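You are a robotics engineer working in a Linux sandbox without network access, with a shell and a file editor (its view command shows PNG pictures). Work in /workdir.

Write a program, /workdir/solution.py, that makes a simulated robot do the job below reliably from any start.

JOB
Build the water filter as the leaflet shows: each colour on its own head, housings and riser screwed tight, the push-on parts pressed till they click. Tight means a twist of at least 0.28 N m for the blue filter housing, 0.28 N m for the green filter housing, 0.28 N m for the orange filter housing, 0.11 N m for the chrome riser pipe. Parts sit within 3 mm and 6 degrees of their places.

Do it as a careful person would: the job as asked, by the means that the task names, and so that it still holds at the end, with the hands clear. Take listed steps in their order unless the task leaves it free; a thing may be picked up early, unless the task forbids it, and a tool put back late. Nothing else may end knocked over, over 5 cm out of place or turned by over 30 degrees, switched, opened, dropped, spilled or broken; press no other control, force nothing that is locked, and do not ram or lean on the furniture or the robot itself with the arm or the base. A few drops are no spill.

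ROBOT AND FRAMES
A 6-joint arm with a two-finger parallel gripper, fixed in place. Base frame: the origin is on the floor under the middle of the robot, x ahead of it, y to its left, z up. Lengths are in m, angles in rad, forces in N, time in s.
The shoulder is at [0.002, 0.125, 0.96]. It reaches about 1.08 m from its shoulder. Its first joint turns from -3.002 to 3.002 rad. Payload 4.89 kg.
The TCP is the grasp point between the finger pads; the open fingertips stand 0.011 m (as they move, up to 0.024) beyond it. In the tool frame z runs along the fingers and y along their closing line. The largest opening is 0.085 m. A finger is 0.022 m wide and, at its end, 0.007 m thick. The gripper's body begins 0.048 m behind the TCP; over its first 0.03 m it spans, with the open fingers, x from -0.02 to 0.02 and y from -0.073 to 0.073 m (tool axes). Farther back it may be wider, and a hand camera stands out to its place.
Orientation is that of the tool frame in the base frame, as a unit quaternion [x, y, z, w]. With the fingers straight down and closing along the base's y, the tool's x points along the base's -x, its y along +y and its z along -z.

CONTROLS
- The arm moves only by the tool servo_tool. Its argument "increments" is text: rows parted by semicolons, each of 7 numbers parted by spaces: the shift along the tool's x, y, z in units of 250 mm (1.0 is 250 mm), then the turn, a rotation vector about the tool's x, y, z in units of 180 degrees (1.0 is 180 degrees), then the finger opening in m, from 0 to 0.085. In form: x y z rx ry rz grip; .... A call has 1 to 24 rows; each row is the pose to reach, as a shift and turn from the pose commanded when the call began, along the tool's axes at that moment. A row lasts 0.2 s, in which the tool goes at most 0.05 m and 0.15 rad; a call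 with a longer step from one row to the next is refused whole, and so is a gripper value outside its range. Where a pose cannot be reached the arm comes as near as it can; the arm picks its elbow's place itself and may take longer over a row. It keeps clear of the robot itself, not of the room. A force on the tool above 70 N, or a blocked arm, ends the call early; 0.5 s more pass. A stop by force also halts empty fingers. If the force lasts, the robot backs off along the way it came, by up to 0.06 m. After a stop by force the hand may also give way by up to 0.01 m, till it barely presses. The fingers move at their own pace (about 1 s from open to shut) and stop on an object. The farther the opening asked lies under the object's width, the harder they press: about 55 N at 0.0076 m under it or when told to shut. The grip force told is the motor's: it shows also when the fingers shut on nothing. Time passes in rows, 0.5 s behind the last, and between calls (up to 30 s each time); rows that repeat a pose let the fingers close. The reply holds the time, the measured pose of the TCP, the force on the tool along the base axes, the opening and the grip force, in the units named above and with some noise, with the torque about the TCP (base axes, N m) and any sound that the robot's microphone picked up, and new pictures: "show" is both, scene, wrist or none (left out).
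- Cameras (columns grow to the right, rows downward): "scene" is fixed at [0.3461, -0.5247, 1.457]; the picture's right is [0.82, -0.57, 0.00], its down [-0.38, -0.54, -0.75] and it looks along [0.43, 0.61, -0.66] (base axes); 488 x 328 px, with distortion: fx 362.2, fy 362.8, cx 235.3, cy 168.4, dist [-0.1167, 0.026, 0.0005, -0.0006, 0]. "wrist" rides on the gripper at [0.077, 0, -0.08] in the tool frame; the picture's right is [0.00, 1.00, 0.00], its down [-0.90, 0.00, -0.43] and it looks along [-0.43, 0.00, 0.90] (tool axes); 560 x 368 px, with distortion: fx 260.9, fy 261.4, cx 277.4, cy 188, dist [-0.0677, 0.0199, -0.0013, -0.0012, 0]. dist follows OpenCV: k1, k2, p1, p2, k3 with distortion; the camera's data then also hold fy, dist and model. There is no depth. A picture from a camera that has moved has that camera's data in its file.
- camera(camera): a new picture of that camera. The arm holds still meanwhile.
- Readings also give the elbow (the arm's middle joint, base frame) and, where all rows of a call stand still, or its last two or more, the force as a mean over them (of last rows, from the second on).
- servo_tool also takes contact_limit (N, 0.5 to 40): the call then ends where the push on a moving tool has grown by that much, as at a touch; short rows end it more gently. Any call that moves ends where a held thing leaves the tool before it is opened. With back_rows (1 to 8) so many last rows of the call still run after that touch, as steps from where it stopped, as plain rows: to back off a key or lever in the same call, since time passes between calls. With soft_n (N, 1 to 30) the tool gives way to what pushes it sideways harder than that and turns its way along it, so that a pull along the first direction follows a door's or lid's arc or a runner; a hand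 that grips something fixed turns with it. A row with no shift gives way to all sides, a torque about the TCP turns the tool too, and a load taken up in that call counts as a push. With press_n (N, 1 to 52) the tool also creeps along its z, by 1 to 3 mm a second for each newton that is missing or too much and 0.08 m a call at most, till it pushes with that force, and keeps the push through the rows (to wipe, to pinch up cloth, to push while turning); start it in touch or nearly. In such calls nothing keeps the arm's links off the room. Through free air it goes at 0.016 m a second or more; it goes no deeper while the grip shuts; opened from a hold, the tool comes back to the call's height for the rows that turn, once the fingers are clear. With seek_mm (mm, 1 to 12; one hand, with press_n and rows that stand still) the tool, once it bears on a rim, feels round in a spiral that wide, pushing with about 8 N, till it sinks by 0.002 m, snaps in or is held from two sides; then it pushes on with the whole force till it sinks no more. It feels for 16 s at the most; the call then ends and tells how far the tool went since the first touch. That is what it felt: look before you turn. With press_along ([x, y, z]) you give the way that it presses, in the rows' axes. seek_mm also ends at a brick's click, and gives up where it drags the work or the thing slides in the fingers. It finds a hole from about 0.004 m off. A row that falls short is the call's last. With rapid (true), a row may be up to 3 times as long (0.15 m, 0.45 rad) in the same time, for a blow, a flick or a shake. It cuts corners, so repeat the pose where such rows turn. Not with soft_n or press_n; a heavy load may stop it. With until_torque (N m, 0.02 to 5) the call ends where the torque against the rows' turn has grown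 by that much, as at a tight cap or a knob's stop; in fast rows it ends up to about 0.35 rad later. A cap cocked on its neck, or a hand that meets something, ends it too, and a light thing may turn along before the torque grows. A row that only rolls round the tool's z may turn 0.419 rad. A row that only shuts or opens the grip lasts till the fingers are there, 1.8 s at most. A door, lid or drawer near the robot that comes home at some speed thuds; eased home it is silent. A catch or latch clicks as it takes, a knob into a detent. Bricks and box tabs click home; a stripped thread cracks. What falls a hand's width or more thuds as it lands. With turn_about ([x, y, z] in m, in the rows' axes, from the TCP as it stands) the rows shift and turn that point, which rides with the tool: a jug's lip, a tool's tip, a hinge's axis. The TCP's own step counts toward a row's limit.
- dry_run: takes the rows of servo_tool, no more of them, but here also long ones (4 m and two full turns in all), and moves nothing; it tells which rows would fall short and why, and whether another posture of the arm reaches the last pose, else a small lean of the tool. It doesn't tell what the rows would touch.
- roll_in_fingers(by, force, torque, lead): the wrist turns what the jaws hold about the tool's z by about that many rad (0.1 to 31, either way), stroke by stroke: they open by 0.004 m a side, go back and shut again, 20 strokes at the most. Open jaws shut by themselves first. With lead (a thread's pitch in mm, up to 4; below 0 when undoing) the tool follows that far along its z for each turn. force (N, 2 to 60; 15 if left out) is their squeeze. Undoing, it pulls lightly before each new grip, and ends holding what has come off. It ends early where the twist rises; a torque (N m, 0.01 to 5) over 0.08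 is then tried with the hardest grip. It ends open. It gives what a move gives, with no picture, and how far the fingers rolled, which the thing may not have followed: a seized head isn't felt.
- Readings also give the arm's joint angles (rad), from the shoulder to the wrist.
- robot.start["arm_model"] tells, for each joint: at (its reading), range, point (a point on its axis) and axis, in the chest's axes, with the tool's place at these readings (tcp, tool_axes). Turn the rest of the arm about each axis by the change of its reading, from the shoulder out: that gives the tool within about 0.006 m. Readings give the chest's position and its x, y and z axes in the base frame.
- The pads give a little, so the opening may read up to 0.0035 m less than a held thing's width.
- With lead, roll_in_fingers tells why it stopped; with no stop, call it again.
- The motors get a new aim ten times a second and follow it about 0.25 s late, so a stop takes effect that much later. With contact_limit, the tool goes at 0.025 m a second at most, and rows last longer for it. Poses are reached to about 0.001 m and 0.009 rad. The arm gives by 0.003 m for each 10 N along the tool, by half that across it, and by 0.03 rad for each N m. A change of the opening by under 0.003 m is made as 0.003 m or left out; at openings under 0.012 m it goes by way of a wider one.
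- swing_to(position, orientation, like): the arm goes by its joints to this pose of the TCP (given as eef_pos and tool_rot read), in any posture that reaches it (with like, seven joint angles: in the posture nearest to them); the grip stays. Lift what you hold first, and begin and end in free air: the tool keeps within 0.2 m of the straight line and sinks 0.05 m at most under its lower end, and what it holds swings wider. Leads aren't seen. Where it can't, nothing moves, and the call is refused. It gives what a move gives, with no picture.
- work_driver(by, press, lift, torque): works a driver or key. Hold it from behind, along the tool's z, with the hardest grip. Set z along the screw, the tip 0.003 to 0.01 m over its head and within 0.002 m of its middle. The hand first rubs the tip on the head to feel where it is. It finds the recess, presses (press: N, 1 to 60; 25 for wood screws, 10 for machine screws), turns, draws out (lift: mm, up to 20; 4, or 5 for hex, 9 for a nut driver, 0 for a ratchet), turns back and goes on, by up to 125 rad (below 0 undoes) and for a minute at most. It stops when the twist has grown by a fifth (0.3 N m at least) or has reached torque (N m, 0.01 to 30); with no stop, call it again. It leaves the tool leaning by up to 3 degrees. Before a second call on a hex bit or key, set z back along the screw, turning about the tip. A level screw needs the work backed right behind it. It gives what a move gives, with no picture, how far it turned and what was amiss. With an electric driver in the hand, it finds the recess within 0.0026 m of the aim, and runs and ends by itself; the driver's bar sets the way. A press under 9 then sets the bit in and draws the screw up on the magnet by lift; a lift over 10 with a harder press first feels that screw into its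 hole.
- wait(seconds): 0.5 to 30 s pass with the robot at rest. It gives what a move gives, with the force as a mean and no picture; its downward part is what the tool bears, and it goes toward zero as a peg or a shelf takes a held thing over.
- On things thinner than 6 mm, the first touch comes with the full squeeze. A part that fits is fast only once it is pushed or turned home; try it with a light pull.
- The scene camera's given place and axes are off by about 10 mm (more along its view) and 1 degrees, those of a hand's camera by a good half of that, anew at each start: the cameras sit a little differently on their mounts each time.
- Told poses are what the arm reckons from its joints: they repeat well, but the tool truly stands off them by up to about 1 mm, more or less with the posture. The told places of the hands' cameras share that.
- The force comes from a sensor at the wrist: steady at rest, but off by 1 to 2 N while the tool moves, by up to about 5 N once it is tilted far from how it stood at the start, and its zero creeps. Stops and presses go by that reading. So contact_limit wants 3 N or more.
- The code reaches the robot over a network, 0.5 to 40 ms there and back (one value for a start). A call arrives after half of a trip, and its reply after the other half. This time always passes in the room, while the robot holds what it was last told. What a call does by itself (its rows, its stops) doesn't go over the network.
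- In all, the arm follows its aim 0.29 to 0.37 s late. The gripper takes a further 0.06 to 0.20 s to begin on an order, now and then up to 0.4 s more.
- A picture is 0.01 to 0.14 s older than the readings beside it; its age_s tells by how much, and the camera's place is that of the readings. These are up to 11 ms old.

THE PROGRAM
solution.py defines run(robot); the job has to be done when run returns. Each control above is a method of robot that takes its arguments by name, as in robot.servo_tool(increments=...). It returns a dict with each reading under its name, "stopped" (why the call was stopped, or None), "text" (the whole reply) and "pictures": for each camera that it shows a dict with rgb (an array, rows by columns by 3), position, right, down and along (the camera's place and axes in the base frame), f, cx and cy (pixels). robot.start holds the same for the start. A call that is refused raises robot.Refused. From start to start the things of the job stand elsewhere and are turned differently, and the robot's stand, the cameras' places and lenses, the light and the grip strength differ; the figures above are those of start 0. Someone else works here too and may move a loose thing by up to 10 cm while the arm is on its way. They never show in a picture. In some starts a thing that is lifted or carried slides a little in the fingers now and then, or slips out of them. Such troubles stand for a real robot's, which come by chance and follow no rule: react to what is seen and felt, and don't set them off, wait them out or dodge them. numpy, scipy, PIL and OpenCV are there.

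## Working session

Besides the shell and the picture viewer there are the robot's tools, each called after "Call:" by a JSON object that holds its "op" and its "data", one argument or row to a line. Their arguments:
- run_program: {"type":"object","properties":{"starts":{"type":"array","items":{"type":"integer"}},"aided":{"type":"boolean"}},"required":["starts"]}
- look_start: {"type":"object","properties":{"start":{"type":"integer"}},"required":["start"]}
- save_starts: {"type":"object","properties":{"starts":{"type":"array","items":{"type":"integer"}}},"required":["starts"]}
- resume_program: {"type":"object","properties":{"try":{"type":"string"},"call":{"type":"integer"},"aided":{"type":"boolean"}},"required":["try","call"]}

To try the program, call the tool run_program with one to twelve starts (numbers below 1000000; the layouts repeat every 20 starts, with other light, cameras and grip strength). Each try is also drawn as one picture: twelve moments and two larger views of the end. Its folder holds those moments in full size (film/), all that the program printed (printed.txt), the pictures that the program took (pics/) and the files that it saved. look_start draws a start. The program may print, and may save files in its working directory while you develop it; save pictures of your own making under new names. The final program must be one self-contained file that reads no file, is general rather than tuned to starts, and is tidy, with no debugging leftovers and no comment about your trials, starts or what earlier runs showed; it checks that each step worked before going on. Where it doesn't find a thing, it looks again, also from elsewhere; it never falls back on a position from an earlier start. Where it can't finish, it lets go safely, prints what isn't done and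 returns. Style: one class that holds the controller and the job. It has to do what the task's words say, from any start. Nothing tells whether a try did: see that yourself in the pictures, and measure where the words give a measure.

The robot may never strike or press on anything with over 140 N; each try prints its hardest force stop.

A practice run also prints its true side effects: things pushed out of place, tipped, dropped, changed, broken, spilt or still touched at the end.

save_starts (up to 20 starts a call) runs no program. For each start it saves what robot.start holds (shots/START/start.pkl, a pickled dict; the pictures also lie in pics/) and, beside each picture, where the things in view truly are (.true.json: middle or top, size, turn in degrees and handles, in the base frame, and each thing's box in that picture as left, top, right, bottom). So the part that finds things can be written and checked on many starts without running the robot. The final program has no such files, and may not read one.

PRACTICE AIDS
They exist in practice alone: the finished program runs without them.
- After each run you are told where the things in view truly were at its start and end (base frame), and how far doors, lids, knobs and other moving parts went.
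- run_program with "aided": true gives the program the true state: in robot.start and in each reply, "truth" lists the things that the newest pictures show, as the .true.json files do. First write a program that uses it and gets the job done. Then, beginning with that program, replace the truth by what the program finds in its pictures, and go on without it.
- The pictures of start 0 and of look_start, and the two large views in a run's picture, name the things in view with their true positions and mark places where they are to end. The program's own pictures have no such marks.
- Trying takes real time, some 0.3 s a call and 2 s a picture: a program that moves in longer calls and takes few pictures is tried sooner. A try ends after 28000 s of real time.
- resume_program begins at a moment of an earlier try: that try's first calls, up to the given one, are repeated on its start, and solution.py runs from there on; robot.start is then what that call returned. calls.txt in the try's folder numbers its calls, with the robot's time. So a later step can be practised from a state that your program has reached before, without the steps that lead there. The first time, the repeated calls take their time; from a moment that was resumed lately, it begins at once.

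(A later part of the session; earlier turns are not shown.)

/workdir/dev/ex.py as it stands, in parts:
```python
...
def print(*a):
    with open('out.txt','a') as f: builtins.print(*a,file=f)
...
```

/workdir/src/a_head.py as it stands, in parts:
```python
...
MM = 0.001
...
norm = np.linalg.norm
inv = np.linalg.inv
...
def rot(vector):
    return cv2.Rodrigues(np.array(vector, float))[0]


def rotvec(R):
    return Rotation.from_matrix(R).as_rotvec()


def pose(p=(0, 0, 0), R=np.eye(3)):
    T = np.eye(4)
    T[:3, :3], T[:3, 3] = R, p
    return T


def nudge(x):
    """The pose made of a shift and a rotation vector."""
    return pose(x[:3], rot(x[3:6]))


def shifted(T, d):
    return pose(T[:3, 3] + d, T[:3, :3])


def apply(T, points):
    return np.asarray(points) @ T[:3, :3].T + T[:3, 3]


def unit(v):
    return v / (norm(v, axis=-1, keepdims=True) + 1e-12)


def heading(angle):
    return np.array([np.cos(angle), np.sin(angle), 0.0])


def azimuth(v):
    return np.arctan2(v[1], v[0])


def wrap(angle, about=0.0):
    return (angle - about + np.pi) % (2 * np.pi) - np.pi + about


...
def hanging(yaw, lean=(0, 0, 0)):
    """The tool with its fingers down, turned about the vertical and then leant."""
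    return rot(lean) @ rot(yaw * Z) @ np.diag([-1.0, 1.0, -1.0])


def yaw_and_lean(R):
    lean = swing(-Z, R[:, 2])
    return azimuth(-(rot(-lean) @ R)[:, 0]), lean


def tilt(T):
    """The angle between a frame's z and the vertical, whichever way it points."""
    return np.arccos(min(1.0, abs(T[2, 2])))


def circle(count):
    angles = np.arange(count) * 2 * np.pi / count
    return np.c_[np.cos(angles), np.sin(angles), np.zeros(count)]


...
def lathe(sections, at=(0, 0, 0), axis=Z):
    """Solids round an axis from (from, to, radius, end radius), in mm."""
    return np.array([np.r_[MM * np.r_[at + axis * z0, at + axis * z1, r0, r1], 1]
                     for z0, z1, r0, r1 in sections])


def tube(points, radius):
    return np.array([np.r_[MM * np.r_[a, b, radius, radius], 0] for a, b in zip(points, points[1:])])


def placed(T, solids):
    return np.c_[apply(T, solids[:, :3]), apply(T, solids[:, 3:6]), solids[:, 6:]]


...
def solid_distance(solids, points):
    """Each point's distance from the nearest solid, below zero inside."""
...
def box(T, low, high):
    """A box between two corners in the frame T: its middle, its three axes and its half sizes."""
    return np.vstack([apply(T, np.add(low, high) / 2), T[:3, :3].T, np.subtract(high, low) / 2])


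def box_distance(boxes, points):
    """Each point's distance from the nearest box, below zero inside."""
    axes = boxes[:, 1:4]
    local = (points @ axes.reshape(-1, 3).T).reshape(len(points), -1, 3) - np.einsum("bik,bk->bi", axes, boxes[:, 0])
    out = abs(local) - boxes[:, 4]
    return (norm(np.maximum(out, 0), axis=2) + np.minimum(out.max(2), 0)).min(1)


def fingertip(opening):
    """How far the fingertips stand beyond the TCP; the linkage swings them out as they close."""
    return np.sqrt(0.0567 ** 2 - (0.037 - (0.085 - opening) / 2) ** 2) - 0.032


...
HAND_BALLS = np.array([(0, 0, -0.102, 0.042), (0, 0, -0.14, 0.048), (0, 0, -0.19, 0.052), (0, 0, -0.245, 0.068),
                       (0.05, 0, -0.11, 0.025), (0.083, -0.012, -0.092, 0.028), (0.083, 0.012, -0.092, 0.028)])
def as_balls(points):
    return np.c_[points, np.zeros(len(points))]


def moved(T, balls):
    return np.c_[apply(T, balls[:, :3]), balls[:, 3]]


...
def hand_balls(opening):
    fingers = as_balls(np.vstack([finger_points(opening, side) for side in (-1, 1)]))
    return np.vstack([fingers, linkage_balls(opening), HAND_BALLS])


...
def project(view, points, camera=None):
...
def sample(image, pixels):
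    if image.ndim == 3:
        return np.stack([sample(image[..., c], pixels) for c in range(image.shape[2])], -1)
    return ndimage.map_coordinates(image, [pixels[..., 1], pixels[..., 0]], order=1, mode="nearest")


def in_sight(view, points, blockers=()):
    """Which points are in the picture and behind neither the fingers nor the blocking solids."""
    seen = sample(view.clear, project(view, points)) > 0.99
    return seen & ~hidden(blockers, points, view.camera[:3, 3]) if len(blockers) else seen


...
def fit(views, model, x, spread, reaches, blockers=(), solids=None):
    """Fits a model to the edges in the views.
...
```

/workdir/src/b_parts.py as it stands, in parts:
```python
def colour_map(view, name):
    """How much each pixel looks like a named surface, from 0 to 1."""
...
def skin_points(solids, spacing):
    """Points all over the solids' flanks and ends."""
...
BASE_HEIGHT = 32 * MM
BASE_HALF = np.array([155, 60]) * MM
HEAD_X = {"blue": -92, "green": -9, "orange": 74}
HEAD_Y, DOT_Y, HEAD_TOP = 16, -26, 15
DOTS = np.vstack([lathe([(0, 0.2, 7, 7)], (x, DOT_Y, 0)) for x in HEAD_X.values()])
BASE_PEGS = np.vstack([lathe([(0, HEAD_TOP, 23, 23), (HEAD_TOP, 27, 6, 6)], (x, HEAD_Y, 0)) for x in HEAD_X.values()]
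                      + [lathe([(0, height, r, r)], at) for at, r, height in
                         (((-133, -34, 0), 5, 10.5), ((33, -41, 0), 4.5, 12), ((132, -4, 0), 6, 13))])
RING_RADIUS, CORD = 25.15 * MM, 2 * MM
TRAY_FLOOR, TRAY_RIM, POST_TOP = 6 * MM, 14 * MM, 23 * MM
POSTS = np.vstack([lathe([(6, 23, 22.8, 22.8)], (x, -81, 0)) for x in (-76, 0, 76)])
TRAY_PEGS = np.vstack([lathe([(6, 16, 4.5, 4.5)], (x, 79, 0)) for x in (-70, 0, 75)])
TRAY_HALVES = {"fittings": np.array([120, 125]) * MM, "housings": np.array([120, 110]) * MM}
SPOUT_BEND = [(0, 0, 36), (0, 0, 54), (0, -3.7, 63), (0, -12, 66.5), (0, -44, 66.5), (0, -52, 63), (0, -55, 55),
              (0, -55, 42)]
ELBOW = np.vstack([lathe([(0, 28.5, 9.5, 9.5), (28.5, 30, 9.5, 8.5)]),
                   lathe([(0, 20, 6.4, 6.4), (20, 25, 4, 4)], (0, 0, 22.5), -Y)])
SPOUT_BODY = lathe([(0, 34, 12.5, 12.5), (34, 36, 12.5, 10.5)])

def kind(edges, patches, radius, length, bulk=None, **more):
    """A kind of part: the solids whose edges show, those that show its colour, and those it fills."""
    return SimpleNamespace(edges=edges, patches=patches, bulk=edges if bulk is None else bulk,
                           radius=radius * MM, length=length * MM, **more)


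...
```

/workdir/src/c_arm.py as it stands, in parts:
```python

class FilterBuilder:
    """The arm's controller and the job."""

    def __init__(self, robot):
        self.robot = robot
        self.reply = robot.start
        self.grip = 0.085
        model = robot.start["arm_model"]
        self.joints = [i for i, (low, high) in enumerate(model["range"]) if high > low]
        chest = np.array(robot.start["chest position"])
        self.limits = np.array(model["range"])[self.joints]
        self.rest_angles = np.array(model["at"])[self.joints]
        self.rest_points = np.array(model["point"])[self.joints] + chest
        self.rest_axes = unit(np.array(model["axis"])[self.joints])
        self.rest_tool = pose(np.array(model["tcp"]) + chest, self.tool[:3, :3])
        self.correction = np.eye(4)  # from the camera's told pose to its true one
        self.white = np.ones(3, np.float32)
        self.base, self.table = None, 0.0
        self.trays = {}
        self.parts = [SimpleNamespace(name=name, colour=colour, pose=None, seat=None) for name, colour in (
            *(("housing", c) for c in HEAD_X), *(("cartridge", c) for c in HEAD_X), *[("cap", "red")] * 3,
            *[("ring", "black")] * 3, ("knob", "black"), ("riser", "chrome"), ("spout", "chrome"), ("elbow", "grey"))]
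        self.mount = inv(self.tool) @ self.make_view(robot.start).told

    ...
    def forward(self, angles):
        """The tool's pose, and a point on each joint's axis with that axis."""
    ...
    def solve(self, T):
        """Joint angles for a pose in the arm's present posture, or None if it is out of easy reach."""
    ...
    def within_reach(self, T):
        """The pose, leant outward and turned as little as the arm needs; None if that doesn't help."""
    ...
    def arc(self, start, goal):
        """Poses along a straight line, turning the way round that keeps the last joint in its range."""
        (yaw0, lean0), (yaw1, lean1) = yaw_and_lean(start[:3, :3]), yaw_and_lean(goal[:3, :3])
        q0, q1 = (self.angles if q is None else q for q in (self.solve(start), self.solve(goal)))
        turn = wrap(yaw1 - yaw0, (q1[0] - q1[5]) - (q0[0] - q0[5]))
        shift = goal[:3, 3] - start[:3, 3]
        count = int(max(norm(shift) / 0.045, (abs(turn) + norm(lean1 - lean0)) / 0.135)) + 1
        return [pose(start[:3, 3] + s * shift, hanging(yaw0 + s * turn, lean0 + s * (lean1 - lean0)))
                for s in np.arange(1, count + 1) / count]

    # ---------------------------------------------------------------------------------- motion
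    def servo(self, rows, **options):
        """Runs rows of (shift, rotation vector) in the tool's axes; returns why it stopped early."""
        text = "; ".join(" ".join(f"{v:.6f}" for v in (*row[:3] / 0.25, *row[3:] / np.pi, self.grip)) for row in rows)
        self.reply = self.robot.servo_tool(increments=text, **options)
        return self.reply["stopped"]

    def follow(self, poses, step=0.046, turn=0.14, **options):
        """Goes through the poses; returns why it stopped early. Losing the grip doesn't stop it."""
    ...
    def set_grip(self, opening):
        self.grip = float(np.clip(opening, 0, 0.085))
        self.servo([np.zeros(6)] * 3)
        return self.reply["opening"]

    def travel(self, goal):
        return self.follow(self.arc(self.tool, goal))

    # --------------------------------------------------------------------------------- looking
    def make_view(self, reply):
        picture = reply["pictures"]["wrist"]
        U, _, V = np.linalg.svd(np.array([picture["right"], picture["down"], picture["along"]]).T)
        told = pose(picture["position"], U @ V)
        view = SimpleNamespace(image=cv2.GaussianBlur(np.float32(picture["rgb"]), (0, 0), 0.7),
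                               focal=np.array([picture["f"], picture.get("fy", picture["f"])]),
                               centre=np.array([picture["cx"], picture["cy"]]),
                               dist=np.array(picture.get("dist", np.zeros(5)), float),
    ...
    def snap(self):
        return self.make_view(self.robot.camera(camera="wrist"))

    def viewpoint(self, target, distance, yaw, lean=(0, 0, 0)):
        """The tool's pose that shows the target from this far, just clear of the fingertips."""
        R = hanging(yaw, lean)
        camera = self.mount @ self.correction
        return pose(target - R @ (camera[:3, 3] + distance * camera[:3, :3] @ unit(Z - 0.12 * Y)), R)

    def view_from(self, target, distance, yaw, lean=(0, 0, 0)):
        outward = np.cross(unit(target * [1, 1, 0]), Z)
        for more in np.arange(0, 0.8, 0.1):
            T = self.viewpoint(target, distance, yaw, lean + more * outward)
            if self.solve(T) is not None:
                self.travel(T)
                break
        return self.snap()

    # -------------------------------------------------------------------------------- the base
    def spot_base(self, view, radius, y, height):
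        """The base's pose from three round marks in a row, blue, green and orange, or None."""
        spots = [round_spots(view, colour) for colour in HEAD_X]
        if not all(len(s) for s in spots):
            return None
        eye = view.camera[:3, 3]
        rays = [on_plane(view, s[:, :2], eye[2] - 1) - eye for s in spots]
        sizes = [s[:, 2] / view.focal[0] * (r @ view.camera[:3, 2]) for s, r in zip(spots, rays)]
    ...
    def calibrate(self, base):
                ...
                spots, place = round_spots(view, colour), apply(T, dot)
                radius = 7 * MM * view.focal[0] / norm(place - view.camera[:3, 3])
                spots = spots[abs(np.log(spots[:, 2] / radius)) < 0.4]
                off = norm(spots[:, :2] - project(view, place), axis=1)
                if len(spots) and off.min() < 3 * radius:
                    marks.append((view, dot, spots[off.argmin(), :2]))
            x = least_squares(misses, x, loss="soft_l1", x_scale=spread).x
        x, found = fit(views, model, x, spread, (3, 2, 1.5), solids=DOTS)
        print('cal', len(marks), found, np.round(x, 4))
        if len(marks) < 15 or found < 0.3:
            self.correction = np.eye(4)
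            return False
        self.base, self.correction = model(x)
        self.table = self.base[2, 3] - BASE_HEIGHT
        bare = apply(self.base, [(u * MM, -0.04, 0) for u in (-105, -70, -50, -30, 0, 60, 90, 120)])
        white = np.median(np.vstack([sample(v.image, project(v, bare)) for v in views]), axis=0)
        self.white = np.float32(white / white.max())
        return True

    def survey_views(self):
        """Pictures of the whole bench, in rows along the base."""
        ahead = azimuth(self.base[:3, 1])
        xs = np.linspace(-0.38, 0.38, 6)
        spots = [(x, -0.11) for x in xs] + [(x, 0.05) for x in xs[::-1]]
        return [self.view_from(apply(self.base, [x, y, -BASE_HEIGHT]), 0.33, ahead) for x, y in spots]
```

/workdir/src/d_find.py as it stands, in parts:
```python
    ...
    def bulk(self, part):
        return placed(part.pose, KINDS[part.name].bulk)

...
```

```bash
cd /workdir && mkdir -p old && cp src/*.py old/ && python - <<'E'
b=open('src/b_parts.py').read()
i=b.index('def kind(edges')
b=b[:i]+'''RING_CORD = circle(24)[np.arange(-1, 24)] * RING_RADIUS / MM + 2 * Z


def kind(edges, patches, radius, length, holds=(), entry=0, bulk=None):
    """A kind of part: the solids whose edges show, those that show its colour, and those it fills.

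    entry is how far above its seat it first meets what it goes over.
    """
    return SimpleNamespace(edges=edges, patches=patches, bulk=edges if bulk is None else bulk,
                           radius=radius * MM, length=length * MM, holds=holds, entry=entry * MM)


def hold(width, span, heights, cost=0.0, turns=None, offset=0.0):
    """A place to grip: its width, its stretch of the axis, heights to aim at, and ways to close."""
    return SimpleNamespace(width=width * MM, span=np.array(span) * MM, heights=np.array(heights) * MM,
                           cost=cost, turns=turns, offset=offset * MM)


KINDS = {
    "knob": kind(lathe([(0, 21, 11.8, 11.8), (21, 22, 11.8, 10.8)]), [lathe([(0, 22, 11.5, 11.5)])], 12, 22,
                 [hold(23.6, (1, 21), (13, 18))], 12),
    "elbow": kind(ELBOW, [ELBOW], 9.5, 30,
                  [hold(19, (1, 28), (20, 7)),
                   hold(34.5, (19.5, 25.5), (22.5,), 1.0, (np.pi / 2, -np.pi / 2), -7.75)], 10.5),
    "ring": kind(None, [tube(RING_CORD, 1.5)], 27.2, 4, entry=22, bulk=tube(RING_CORD, 2)),
    "cartridge": kind(lathe([(0, 14, 17.5, 17.5), (14, 68, 17, 17), (68, 76.5, 17.5, 17.5), (76.5, 78, 17.5, 16)]),
                      [lathe([(0, 14, 17, 17)]), lathe([(68, 78, 17, 17)])], 17.5, 78,
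                      [hold(35, (1, 77), (66, 45))], 12),
    "riser": kind(lathe([(0, 19, 12.8, 12.8), (19, 22, 12.8, 8), (22, 118, 8, 8), (118, 130, 4.4, 4.4)]),
                  [lathe([(0, 22, 12.8, 12.8)]), lathe([(85, 122, 8, 8)])], 13, 130,
                  [hold(16, (25, 117), (105, 65))], 13),
    "housing": kind(lathe([(0, 22, 27.3, 27.3), (92, 102, 26.8, 26.8), (102, 105, 26.8, 24), (105, 113, 4.5, 4.5)]),
                    [lathe([(0, 22, 27, 27)]), lathe([(92, 105, 26.5, 26.5)])], 27.3, 105,
                    [hold(53.6, (92, 102), (97,)), hold(53, (25, 90), (55,), 3.0)], 90,
                    lathe([(0, 105, 27.3, 27.3), (105, 113, 4.5, 4.5)])),
    "cap": kind(lathe([(0, 14, 9, 9), (14, 15, 9, 8)]), [lathe([(0, 15, 8.5, 8.5)])], 9, 15,
                [hold(18, (1, 14), (8, 13))], 8),
    "spout": kind(np.vstack([SPOUT_BODY, tube(SPOUT_BEND, 3.5)]),
                  [lathe([(0, 36, 10, 10)]), tube(SPOUT_BEND[1:], 3.5)], 12.5, 36,
                  [hold(25, (1, 34), (24, 12)), hold(10, (38, 54), (46,), 5.0)], 12,
                  np.vstack([SPOUT_BODY, tube(SPOUT_BEND, 5)])),
}
ARMED = ("elbow", "spout")
TALL = ("housing", "cartridge", "riser")
# Screwed parts: the fingers' squeeze (N), the twist to reach (N m), the lead (mm), and how far
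# below the part's top the fingertips grip.
THREADS = {"riser": (15, 0.16, 1.5, 38 * MM), "housing": (25, 0.4, 3.0, 13 * MM)}
# The leaflet's steps in their order: part, colour and seat on the base (mm).
STEPS = [("knob", "black", (33, -41, 0)), ("elbow", "grey", (-133, -34, 0)),
         *(("ring", "black", (x, HEAD_Y, 0)) for x in HEAD_X.values()),
         *(("cartridge", colour, (x, HEAD_Y, HEAD_TOP)) for colour, x in HEAD_X.items()),
         ("riser", "chrome", (132, -4, 0)),
         *(("housing", colour, (x, HEAD_Y, 3.5)) for colour, x in HEAD_X.items()),
         *(("cap", "red", (x, HEAD_Y, 108.5)) for x in HEAD_X.values()),
         ("spout", "chrome", (132, -4, 118))]
PLAINEST_FIRST = ("housing", "cartridge", "cap", "ring", "knob", "riser", "spout", "elbow")


def stances(name):
    """The ways a part rests on a level floor at the origin, and the turns about the vertical to try."""
    shape, turns = KINDS[name], np.arange(36) * np.pi / 18
    found = [(np.eye(4), turns if name in ARMED else [0.0])]
    if name != "ring":
        for roll in {"elbow": (0.16, np.pi - 0.16), "spout": (0.07, np.pi - 0.07)}.get(name, (0.0,)):
            R = rot(np.pi / 2 * Y) @ rot((np.pi + roll) * Z)
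            found.append((pose([-shape.length / 2, 0, shape.radius], R), turns))
    return found


def middle_of(name, T):
    return apply(T, KINDS[name].length / 2 * Z)


def end_for_end(name, T):
    return T @ pose(KINDS[name].length * Z, rot(np.pi * X))


def grasp(cost, tool, width, margin, standoff, family):
    """A way to grip: the tool's pose in the part's frame. A family differs only by a turn of the part."""
    return SimpleNamespace(cost=cost, tool=tool, width=width, opening=round(width + margin, 4),
                           standoff=standoff, family=family)


def body_grasps(name, T, floor):
    """Ways to grip a part with the pads on two sides of its axis, the fingertips clear of the floor."""
    up, upright = T[2, :3], T[2, 2] > 0.9
    level = azimuth(T[1, :3]) if tilt(T) < 0.3 else azimuth(up) + np.pi / 2
    for place in KINDS[name].holds:
        tip = fingertip(place.width)
        ends = np.array([(x, y * (place.width / 2 + 0.013), tip) for x in (-0.011, 0.011) for y in (-1, 1)])
        line = np.array([(0, place.offset, s) for s in np.arange(place.span[0] + MM / 2, place.span[1], MM)])
        for turn, pitch in itertools.product(place.turns or level + np.arange(24) * np.pi / 12, range(-165, 181, 15)):
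            closing = heading(turn)
            R = rot(np.radians(pitch) * closing) @ np.c_[np.cross(Z, closing), closing, -Z]
            lean = np.degrees(np.arccos(np.clip(-R[:, 2] @ up, -1, 1)))
            if abs(closing @ up) > 0.55 or lean > 63:
                continue
            posture = (0.08 * lean if upright else 0.04 * abs(abs(pitch) - 45) + 0.1 * max(lean - 45, 0))
            posture += place.cost + 6 * abs(closing @ up) - 0.4 * (T[:3, :3] @ R)[0, 0] * -1
            for height, x in itertools.product(place.heights, (0, -5.5 * MM, 5.5 * MM)):
                touching = pose([0, place.offset, height] - R @ [x, 0, tip], R)
                deepest = (apply(T @ touching, ends)[:, 2].min() - floor - 1.8 * MM) / -(R[:, 2] @ up)
                for bite in {round(min(b * MM, deepest), 4) for b in (17, 10, 6, 3.5)}:
                    tool = touching @ pose(bite * Z)
                    on_pad = apply(inv(tool), line)
                    contact = np.sum((abs(on_pad[:, 0]) < 10 * MM) & (abs(tip - on_pad[:, 2] - 0.016) < 0.015))
                    if contact >= 5 and bite >= 2 * MM:
                        cost = posture + 0.35 * max(min(len(line), 14) - contact, 0) + 60 * abs(x)
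                        cost += 0.3 * max(6 - bite / MM, 0) + 10 * (place.heights[0] - height)
                        standoff = 0.035 + (max(KINDS[name].length - height, 0) if upright else 0)
                        for margin, dearer in ((12 * MM, 0), (7 * MM, 2.5)):
                            yield grasp(cost + dearer, tool, place.width, margin, standoff,
                                        (place.width, pitch, height, x, bite, margin, turn if name in ARMED else 0))


def wall_grasps(T, floor):
    """Ways to pinch a ring by its cord, at its highest point if it leans."""
    up = T[2, :3]
    for turn, side, lean in itertools.product(azimuth(up) + np.arange(12) * np.pi / 6, (-1, 1), (0, 0.17)):
        point = apply(T, (RING_RADIUS - 1.25 * MM) * heading(turn) + CORD * Z)
        outward = unit(T[:3, :3] @ heading(turn) * [1, 1, 0])
        R = hanging(azimuth(side * outward) - np.pi / 2, lean * np.cross(outward, Z))
        depth = min(3.5 * MM, point[2] - floor - 0.3 * MM)
        drop = RING_RADIUS * (norm(up[:2]) - heading(turn) @ up)
        if drop < 1.2 * MM and (tilt(T) > 0.25 or not lean):
            cost = 3 * abs(tilt(T) / 2 - lean) + 0.4 * R[0, 0]
            yield grasp(cost, inv(T) @ pose(point + (depth - fingertip(0.005)) * R[:, 2], R),
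                        5.5 * MM, 9.5 * MM, 0.03, (turn, side, lean))
'''
b=b.replace("- 0.4 * (T[:3, :3] @ R)[0, 0] * -1","+ 0.4 * (1 + T[0, :3] @ R[:, 0])").replace("0.4 * R[0, 0]","0.4 * (1 + R[0, 0])")
open('src/b_parts.py','w').write(b)

c=open('src/c_arm.py').read()
head=c[:c.index("    # ---------------------------------------------------------------------------------- motion")]
look=c[c.index("    # --------------------------------------------------------------------------------- looking"):]
i=head.index("        self.parts = [Simple"); j=head.index("        self.mount =")
head=head[:i]+'''        self.parts = [SimpleNamespace(name=name, colour=colour, seat=pose(np.array(seat) * MM), pose=None,
                                      fast=False, done=False) for name, colour, seat in STEPS]
        self.held, self.in_hand = None, np.eye(4)  # the part in the fingers, and its pose in the tool's frame
        self.clicked = False
'''+head[j:]
head+='''    # --------------------------------------------------------------------------- keeping clear
    def surroundings(self, ignored=None, wary=False):
        """What the hand has to keep clear of: floors and walls as boxes, and solids.

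        The leaflet leans somewhere behind the base and the trays, and the window is to their left.
        Wary, the space in which a tall part could stand counts as filled while one is unaccounted for.
        """
        if self.base is None:
            return None
        floors = [box(self.base, (-2, -2, -1), (2, 2, -BASE_HEIGHT)),
                  box(self.base, (*-BASE_HALF, -BASE_HEIGHT), (*BASE_HALF, 0))]
        if wary and any(p.pose is None for p in self.parts if p.name in TALL):
            floors.append(box(self.base, (-2, -2, -1), (2, 2, 0.135 - BASE_HEIGHT)))
        solids = [placed(self.base, BASE_PEGS)]
        solids += [self.bulk(p) for p in self.parts if p.pose is not None and p is not ignored]
        walls, backs, left = [], [0.09] * 3, -0.55
        for name, T in self.trays.items():
            w, d = TRAY_HALVES[name]
            floors.append(box(T, (-w, -d, 0), (w, d, TRAY_FLOOR)))
            for low, high in (((-w, -d), (0.003 - w, d)), ((w - 0.003, -d), (w, d)),
                              ((-w, -d), (w, 0.003 - d)), ((-w, d - 0.003), (w, d))):
                walls.append(box(T, (*low, 0), (*high, TRAY_RIM)))
            if name == "fittings":
                solids.append(placed(T, np.vstack([POSTS, TRAY_PEGS])))
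            corners = apply(inv(self.base) @ T, list(itertools.product((-w, w), (-d, d), (0,))))
            side = 2 if corners[:, 0].mean() > 0 else 0
            backs[side] = max(backs[side], corners[:, 1].max() + 0.02)
            left = min(left, corners[:, 0].min() - 0.08)
        for back, (low, high) in zip(backs, ((-2, -0.14), (-0.14, 0.14), (0.14, 2))):
            leaning = self.base @ pose([0, back, -BASE_HEIGHT], rot(-0.54 * X))
            walls.append(box(leaning, (low, 0, 0), (high, 0.3, 0.32)))
        walls.append(box(self.base, (-2, -2, -1), (left, 2, 1)))
        return SimpleNamespace(floors=np.array(floors), walls=np.array(walls), solids=np.vstack(solids))

    @staticmethod
    def gaps(world, balls):
        """The least distance of the balls from the floors, and from everything else."""
        points, radii = balls[:, :3], balls[:, 3]
        ends = world.solids[:, :6].reshape(-1, 2, 3)
        near = ((ends.max(1) > (points - radii[:, None]).min(0) - 0.06)
                & (ends.min(1) < (points + radii[:, None]).max(0) + 0.06)).all(1)
        others = box_distance(world.walls, points)
        if near.any():
            others = np.minimum(others, solid_distance(world.solids[near], points))
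        return (box_distance(world.floors, points) - radii).min(), (others - radii).min()

    def arm_balls(self, T):
        """Balls that cover the forearm and the wrist at this pose of the tool; None out of reach."""
        angles = self.solve(T)
        if angles is None:
            return None
        elbow, first, second = self.forward(angles)[1][2:5]
        last = apply(T, HAND_BALLS[3, :3])
        return np.c_[np.vstack([np.linspace(elbow, first, 5), np.linspace(first, second, 3)[1:], (second + last) / 2]),
                     [0.06, 0.05, 0.05, 0.05, 0.065, 0.045, 0.065, 0.045]]

    def clearance(self, world, T):
        """The room left round the arm, the hand and what it holds, with the tool at T."""
        arm = self.arm_balls(T)
        if arm is None or world is None:
            return -1.0 if arm is None else 1.0
        hand = hand_balls(round(max(self.grip, self.reply["opening"]), 3))
        if self.held is not None:
            skin = skin_points(KINDS[self.held.name].bulk, 8 * MM)
            hand = np.vstack([hand, as_balls(apply(self.in_hand, skin))])
        return min(*self.gaps(world, moved(T, hand)), *self.gaps(world, arm))

    def floor_under(self, point):
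        world = self.surroundings()
        tops = world.floors[:, 0, 2] + world.floors[:, 4, 2]
        return max(top for floor, top in zip(world.floors, tops)
                   if box_distance(floor[None], np.array([[*point[:2], top]]))[0] < MM)

    # ---------------------------------------------------------------------------------- motion
    def servo(self, rows, **options):
        """Runs rows of (shift, rotation vector) in the tool's axes; returns why it stopped early."""
        text = "; ".join(" ".join(f"{v:.6f}" for v in (*row[:3] / 0.25, *row[3:] / np.pi, self.grip)) for row in rows)
        self.reply = self.robot.servo_tool(increments=text, **options)
        self.clicked |= any(sound in self.reply["text"] for sound in ("snap", "click"))
        if self.held is not None and ("left the tool" in self.reply["text"] or self.reply["opening"] < 2 * MM):
            self.held.pose, self.held = None, None
            raise RuntimeError("it slipped out of the fingers")
        return self.reply["stopped"]

    def follow(self, poses, step=0.046, turn=0.14, **options):
        """Goes through the poses; returns why it stopped early."""
        path, last = [], self.tool
        for goal in poses:
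            shift, spin = goal[:3, 3] - last[:3, 3], rotvec(last[:3, :3].T @ goal[:3, :3])
            count = int(max(norm(shift) / step, norm(spin) / turn)) + 1
            path += [pose(last[:3, 3] + s * shift, last[:3, :3] @ rot(s * spin))
                     for s in np.arange(1, count + 1) / count]
            last = goal
        path.append(last)
        while path:
            rows = [self.step_to(T) for T in path[:24]]
            lead = int(max(norm(rows[0][:3]) / 0.049, norm(rows[0][3:]) / 0.148))
            if lead:
                path.insert(0, self.tool @ nudge(rows[0] / (lead + 1)))
                continue
            if self.servo(rows, **options):
                return self.reply["text"]
            path = path[24:]
        return None

    def step_to(self, goal):
        step = inv(self.tool) @ goal
        return np.r_[step[:3, 3], rotvec(step[:3, :3])]

    def reach(self, goal):
        """A short move that ends right on the pose; it gives way to a touch."""
        self.follow([goal], contact_limit=7)
        for _ in range(3):
            error = self.step_to(goal)
            if norm(error[:3]) > 4 * MM:
                raise RuntimeError("the hand met something on its way")
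            if norm(error[:3]) < 0.4 * MM and norm(error[3:]) < 0.005:
                break
            self.servo([0.6 * error] * 2)

    def travel(self, goal):
        """Goes up, across and down to the goal, no higher than it must to keep clear."""
        world, start = self.surroundings(self.held, wary=True), self.tool
        needs = [min(self.clearance(world, T) - MM, 5 * MM) for T in (start, goal)]
        best, route = -0.016, None
        for top in min(start[2, 3], goal[2, 3]) + np.arange(0, 0.4, 0.03):
            up, over = (self.within_reach(shifted(T, max(top - T[2, 3], 0) * Z)) for T in (start, goal))
            if up is None or over is None:
                break
            legs = [self.arc(start, up), [up] + self.arc(up, over), [over] + self.arc(over, goal)]
            spare = np.inf
            for need, T in ((n, T) for n, leg in zip((0.02, *needs), (legs[1], legs[0], legs[2])) for T in leg):
                spare = min(spare, (self.clearance(world, T) - need) * (1 if need > 0.01 else 4))
                if spare < best:
                    break
            if spare > best:
                best, route = spare, [T for leg in legs for T in leg]
            if spare >= 0:
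                break
        if best < 0: dev("travel spare", best)  # DEV
        if route is None:
            raise RuntimeError("there is no free way for the arm")
        if self.follow(route):
            dev(self.reply["text"])  # DEV
            raise RuntimeError("the arm was stopped on its way")

    def set_grip(self, opening):
        self.grip = float(np.clip(opening, 0, 0.085))
        self.servo([np.zeros(6)] * 3)
        return self.reply["opening"]

    def still_force(self):
        self.servo([np.zeros(6)] * 3)
        return np.array(self.reply.get("mean force", self.reply["force"]))

    def bear(self, zero, sink=0.0, relieve=(1, 1, 0)):
        """One step down that gives way to the force along the chosen axes; returns the force after it."""
        R = self.tool[:3, :3]
        give = ARM_GIVE * (R.T @ ((self.reply["force"] - zero) * relieve))
        self.servo([np.r_[0.8 * give - sink * R[2], np.zeros(3)]] * 2)
        return self.reply["force"] - zero

    def relax(self, zero):
        for _ in range(4):
            if norm(self.reply["force"] - zero) > 2.5:
                self.bear(zero, relieve=(1, 1, 1))

'''
head=head.replace("class FilterBuilder:","ARM_GIVE = np.array([0.15, 0.15, 0.3]) * MM  # for each newton along the tool's axes\n\n\nclass FilterBuilder:")
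open('src/c_arm.py','w').write(head.rstrip()+"\n")

i=look.index("    def viewpoint("); j=look.index("    # -------------------------------------------------------------------------------- the base")
look=look[:i]+'''    def view_from(self, target, distance, yaw, lean=(0, 0, 0), aim=-0.12):
        """A picture of the target from this far, or from as much farther as the room demands.

        aim is how far below the picture's middle the target is to lie.
        """
        outward = np.cross(unit(target * [1, 1, 0]), Z)
        camera, world = self.mount @ self.correction, self.surroundings(self.held, wary=True)
        for farther, more in itertools.product(np.arange(0, 0.25, 0.03), np.arange(0, 0.8, 0.1)):
            R = hanging(yaw, lean + more * outward)
            T = pose(target - R @ (camera[:3, 3] + (distance + farther) * camera[:3, :3] @ unit(Z + aim * Y)), R)
            if self.clearance(world, T) > 0.02:
                self.travel(T)
                break
        return self.snap()

    def views_round(self, target, distance, turns=(-1.1, 0, 1.1)):
        ahead = azimuth(self.base[:3, 1])
        if wrap(yaw_and_lean(self.tool[:3, :3])[0] - ahead) > 0:
            turns = turns[::-1]
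        return [self.view_from(target, distance, ahead + turn) for turn in turns]

'''+look[j:]
look=look.replace("        print('cal', len(marks), found, np.round(x, 4))\n","        dev('cal', len(marks), found, np.round(x, 4))  # DEV\n")
i=look.index("    def survey_views(self)")
look=look[:i]+'''    def set_base(self, T):
        self.base = T
        for part in self.parts:
            if part.done:
                part.pose = T @ part.seat

    def blockers(self, *ignored):
        solids = [np.zeros((0, 9))]
        for part in self.parts:
            if part is self.held:
                part.pose = self.tool @ self.in_hand
            if part.pose is not None and not any(part is other for other in ignored):
                solids.append(self.bulk(part))
        return np.vstack(solids)

    def track_base(self, views, start=None):
        """Refines the base's pose by its dots, its pegs and what is built on it; False if they aren't there."""
        start = self.base if start is None else start
        built = [p for p in self.parts if p.done and p.name in ("knob", "cartridge", "housing", "cap")]
        solids = np.vstack([DOTS, BASE_PEGS] + [placed(p.seat, KINDS[p.name].edges) for p in built])

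        def model(y):
            return start @ pose(y[:3], rot(y[3] * Z)), self.correction

        blockers = self.blockers(*built)
        x, found = fit(views, model, np.zeros(4), (3 * MM, 3 * MM, 0.2 * MM, 0.01), (6, 4, 2, 1.5), blockers, solids)
        T = model(x)[0]
        tints = []
        for view, (colour, dot) in itertools.product(views, zip(HEAD_X, DOTS)):
            points = apply(T, dot[3:6] + 4.5 * MM * circle(8))
            points = points[in_sight(view, points, self.blockers())]
            tints += list(sample(colour_map(view, colour), project(view, points)))
        dev("   base", (x * 1000).round(1), "found %.2f" % found, "tint %.2f" % np.mean(tints or [-1]), len(tints))  # DEV
        if found < 0.2 or (len(tints) > 5 and np.mean(tints) < 0.2):
            return False
        self.set_base(pose([*T[:2, 3], self.base[2, 3]], T[:3, :3]))
        return True

    def check_base(self, views):
        """Keeps the base's pose true, and looks for the base again if it has been moved.

        Returns whether the views showed it where it was.
        """
        if self.track_base(views):
            return True
        ahead, middle = azimuth(self.base[:3, 1]), apply(self.base, DOTS[1, :3])
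        for distance, turn in itertools.product((0.33, 0.42), (0, 0.5, -0.5)):
            view = self.view_from(middle, distance, ahead + turn, aim=0.3)
            guess = self.spot_base(view, 7 * MM, DOT_Y, 0.0)
            if guess is not None:
                ray = apply(guess, DOTS[1, :3]) - view.camera[:3, 3]
                guess = shifted(guess, ray * (self.base[2, 3] - guess[2, 3]) / ray[2])
            if self.track_base([view], guess):
                return False
        raise RuntimeError("the filter base is not where it was")
'''
open('src/d_look.py','w').write("\n"+look)
E
git init -q . 2>/dev/null; mv src/d_find.py src/e_find.py; sed -n 1,5p src/e_find.py
```

```text
    # ------------------------------------------------------------------------- finding the parts
    def search(self, views, colour, layers, turns, floor, area, margin=1.0, count=3):
        """Slides and turns a thing's look from above over the bench; returns the best (score, pose).
```

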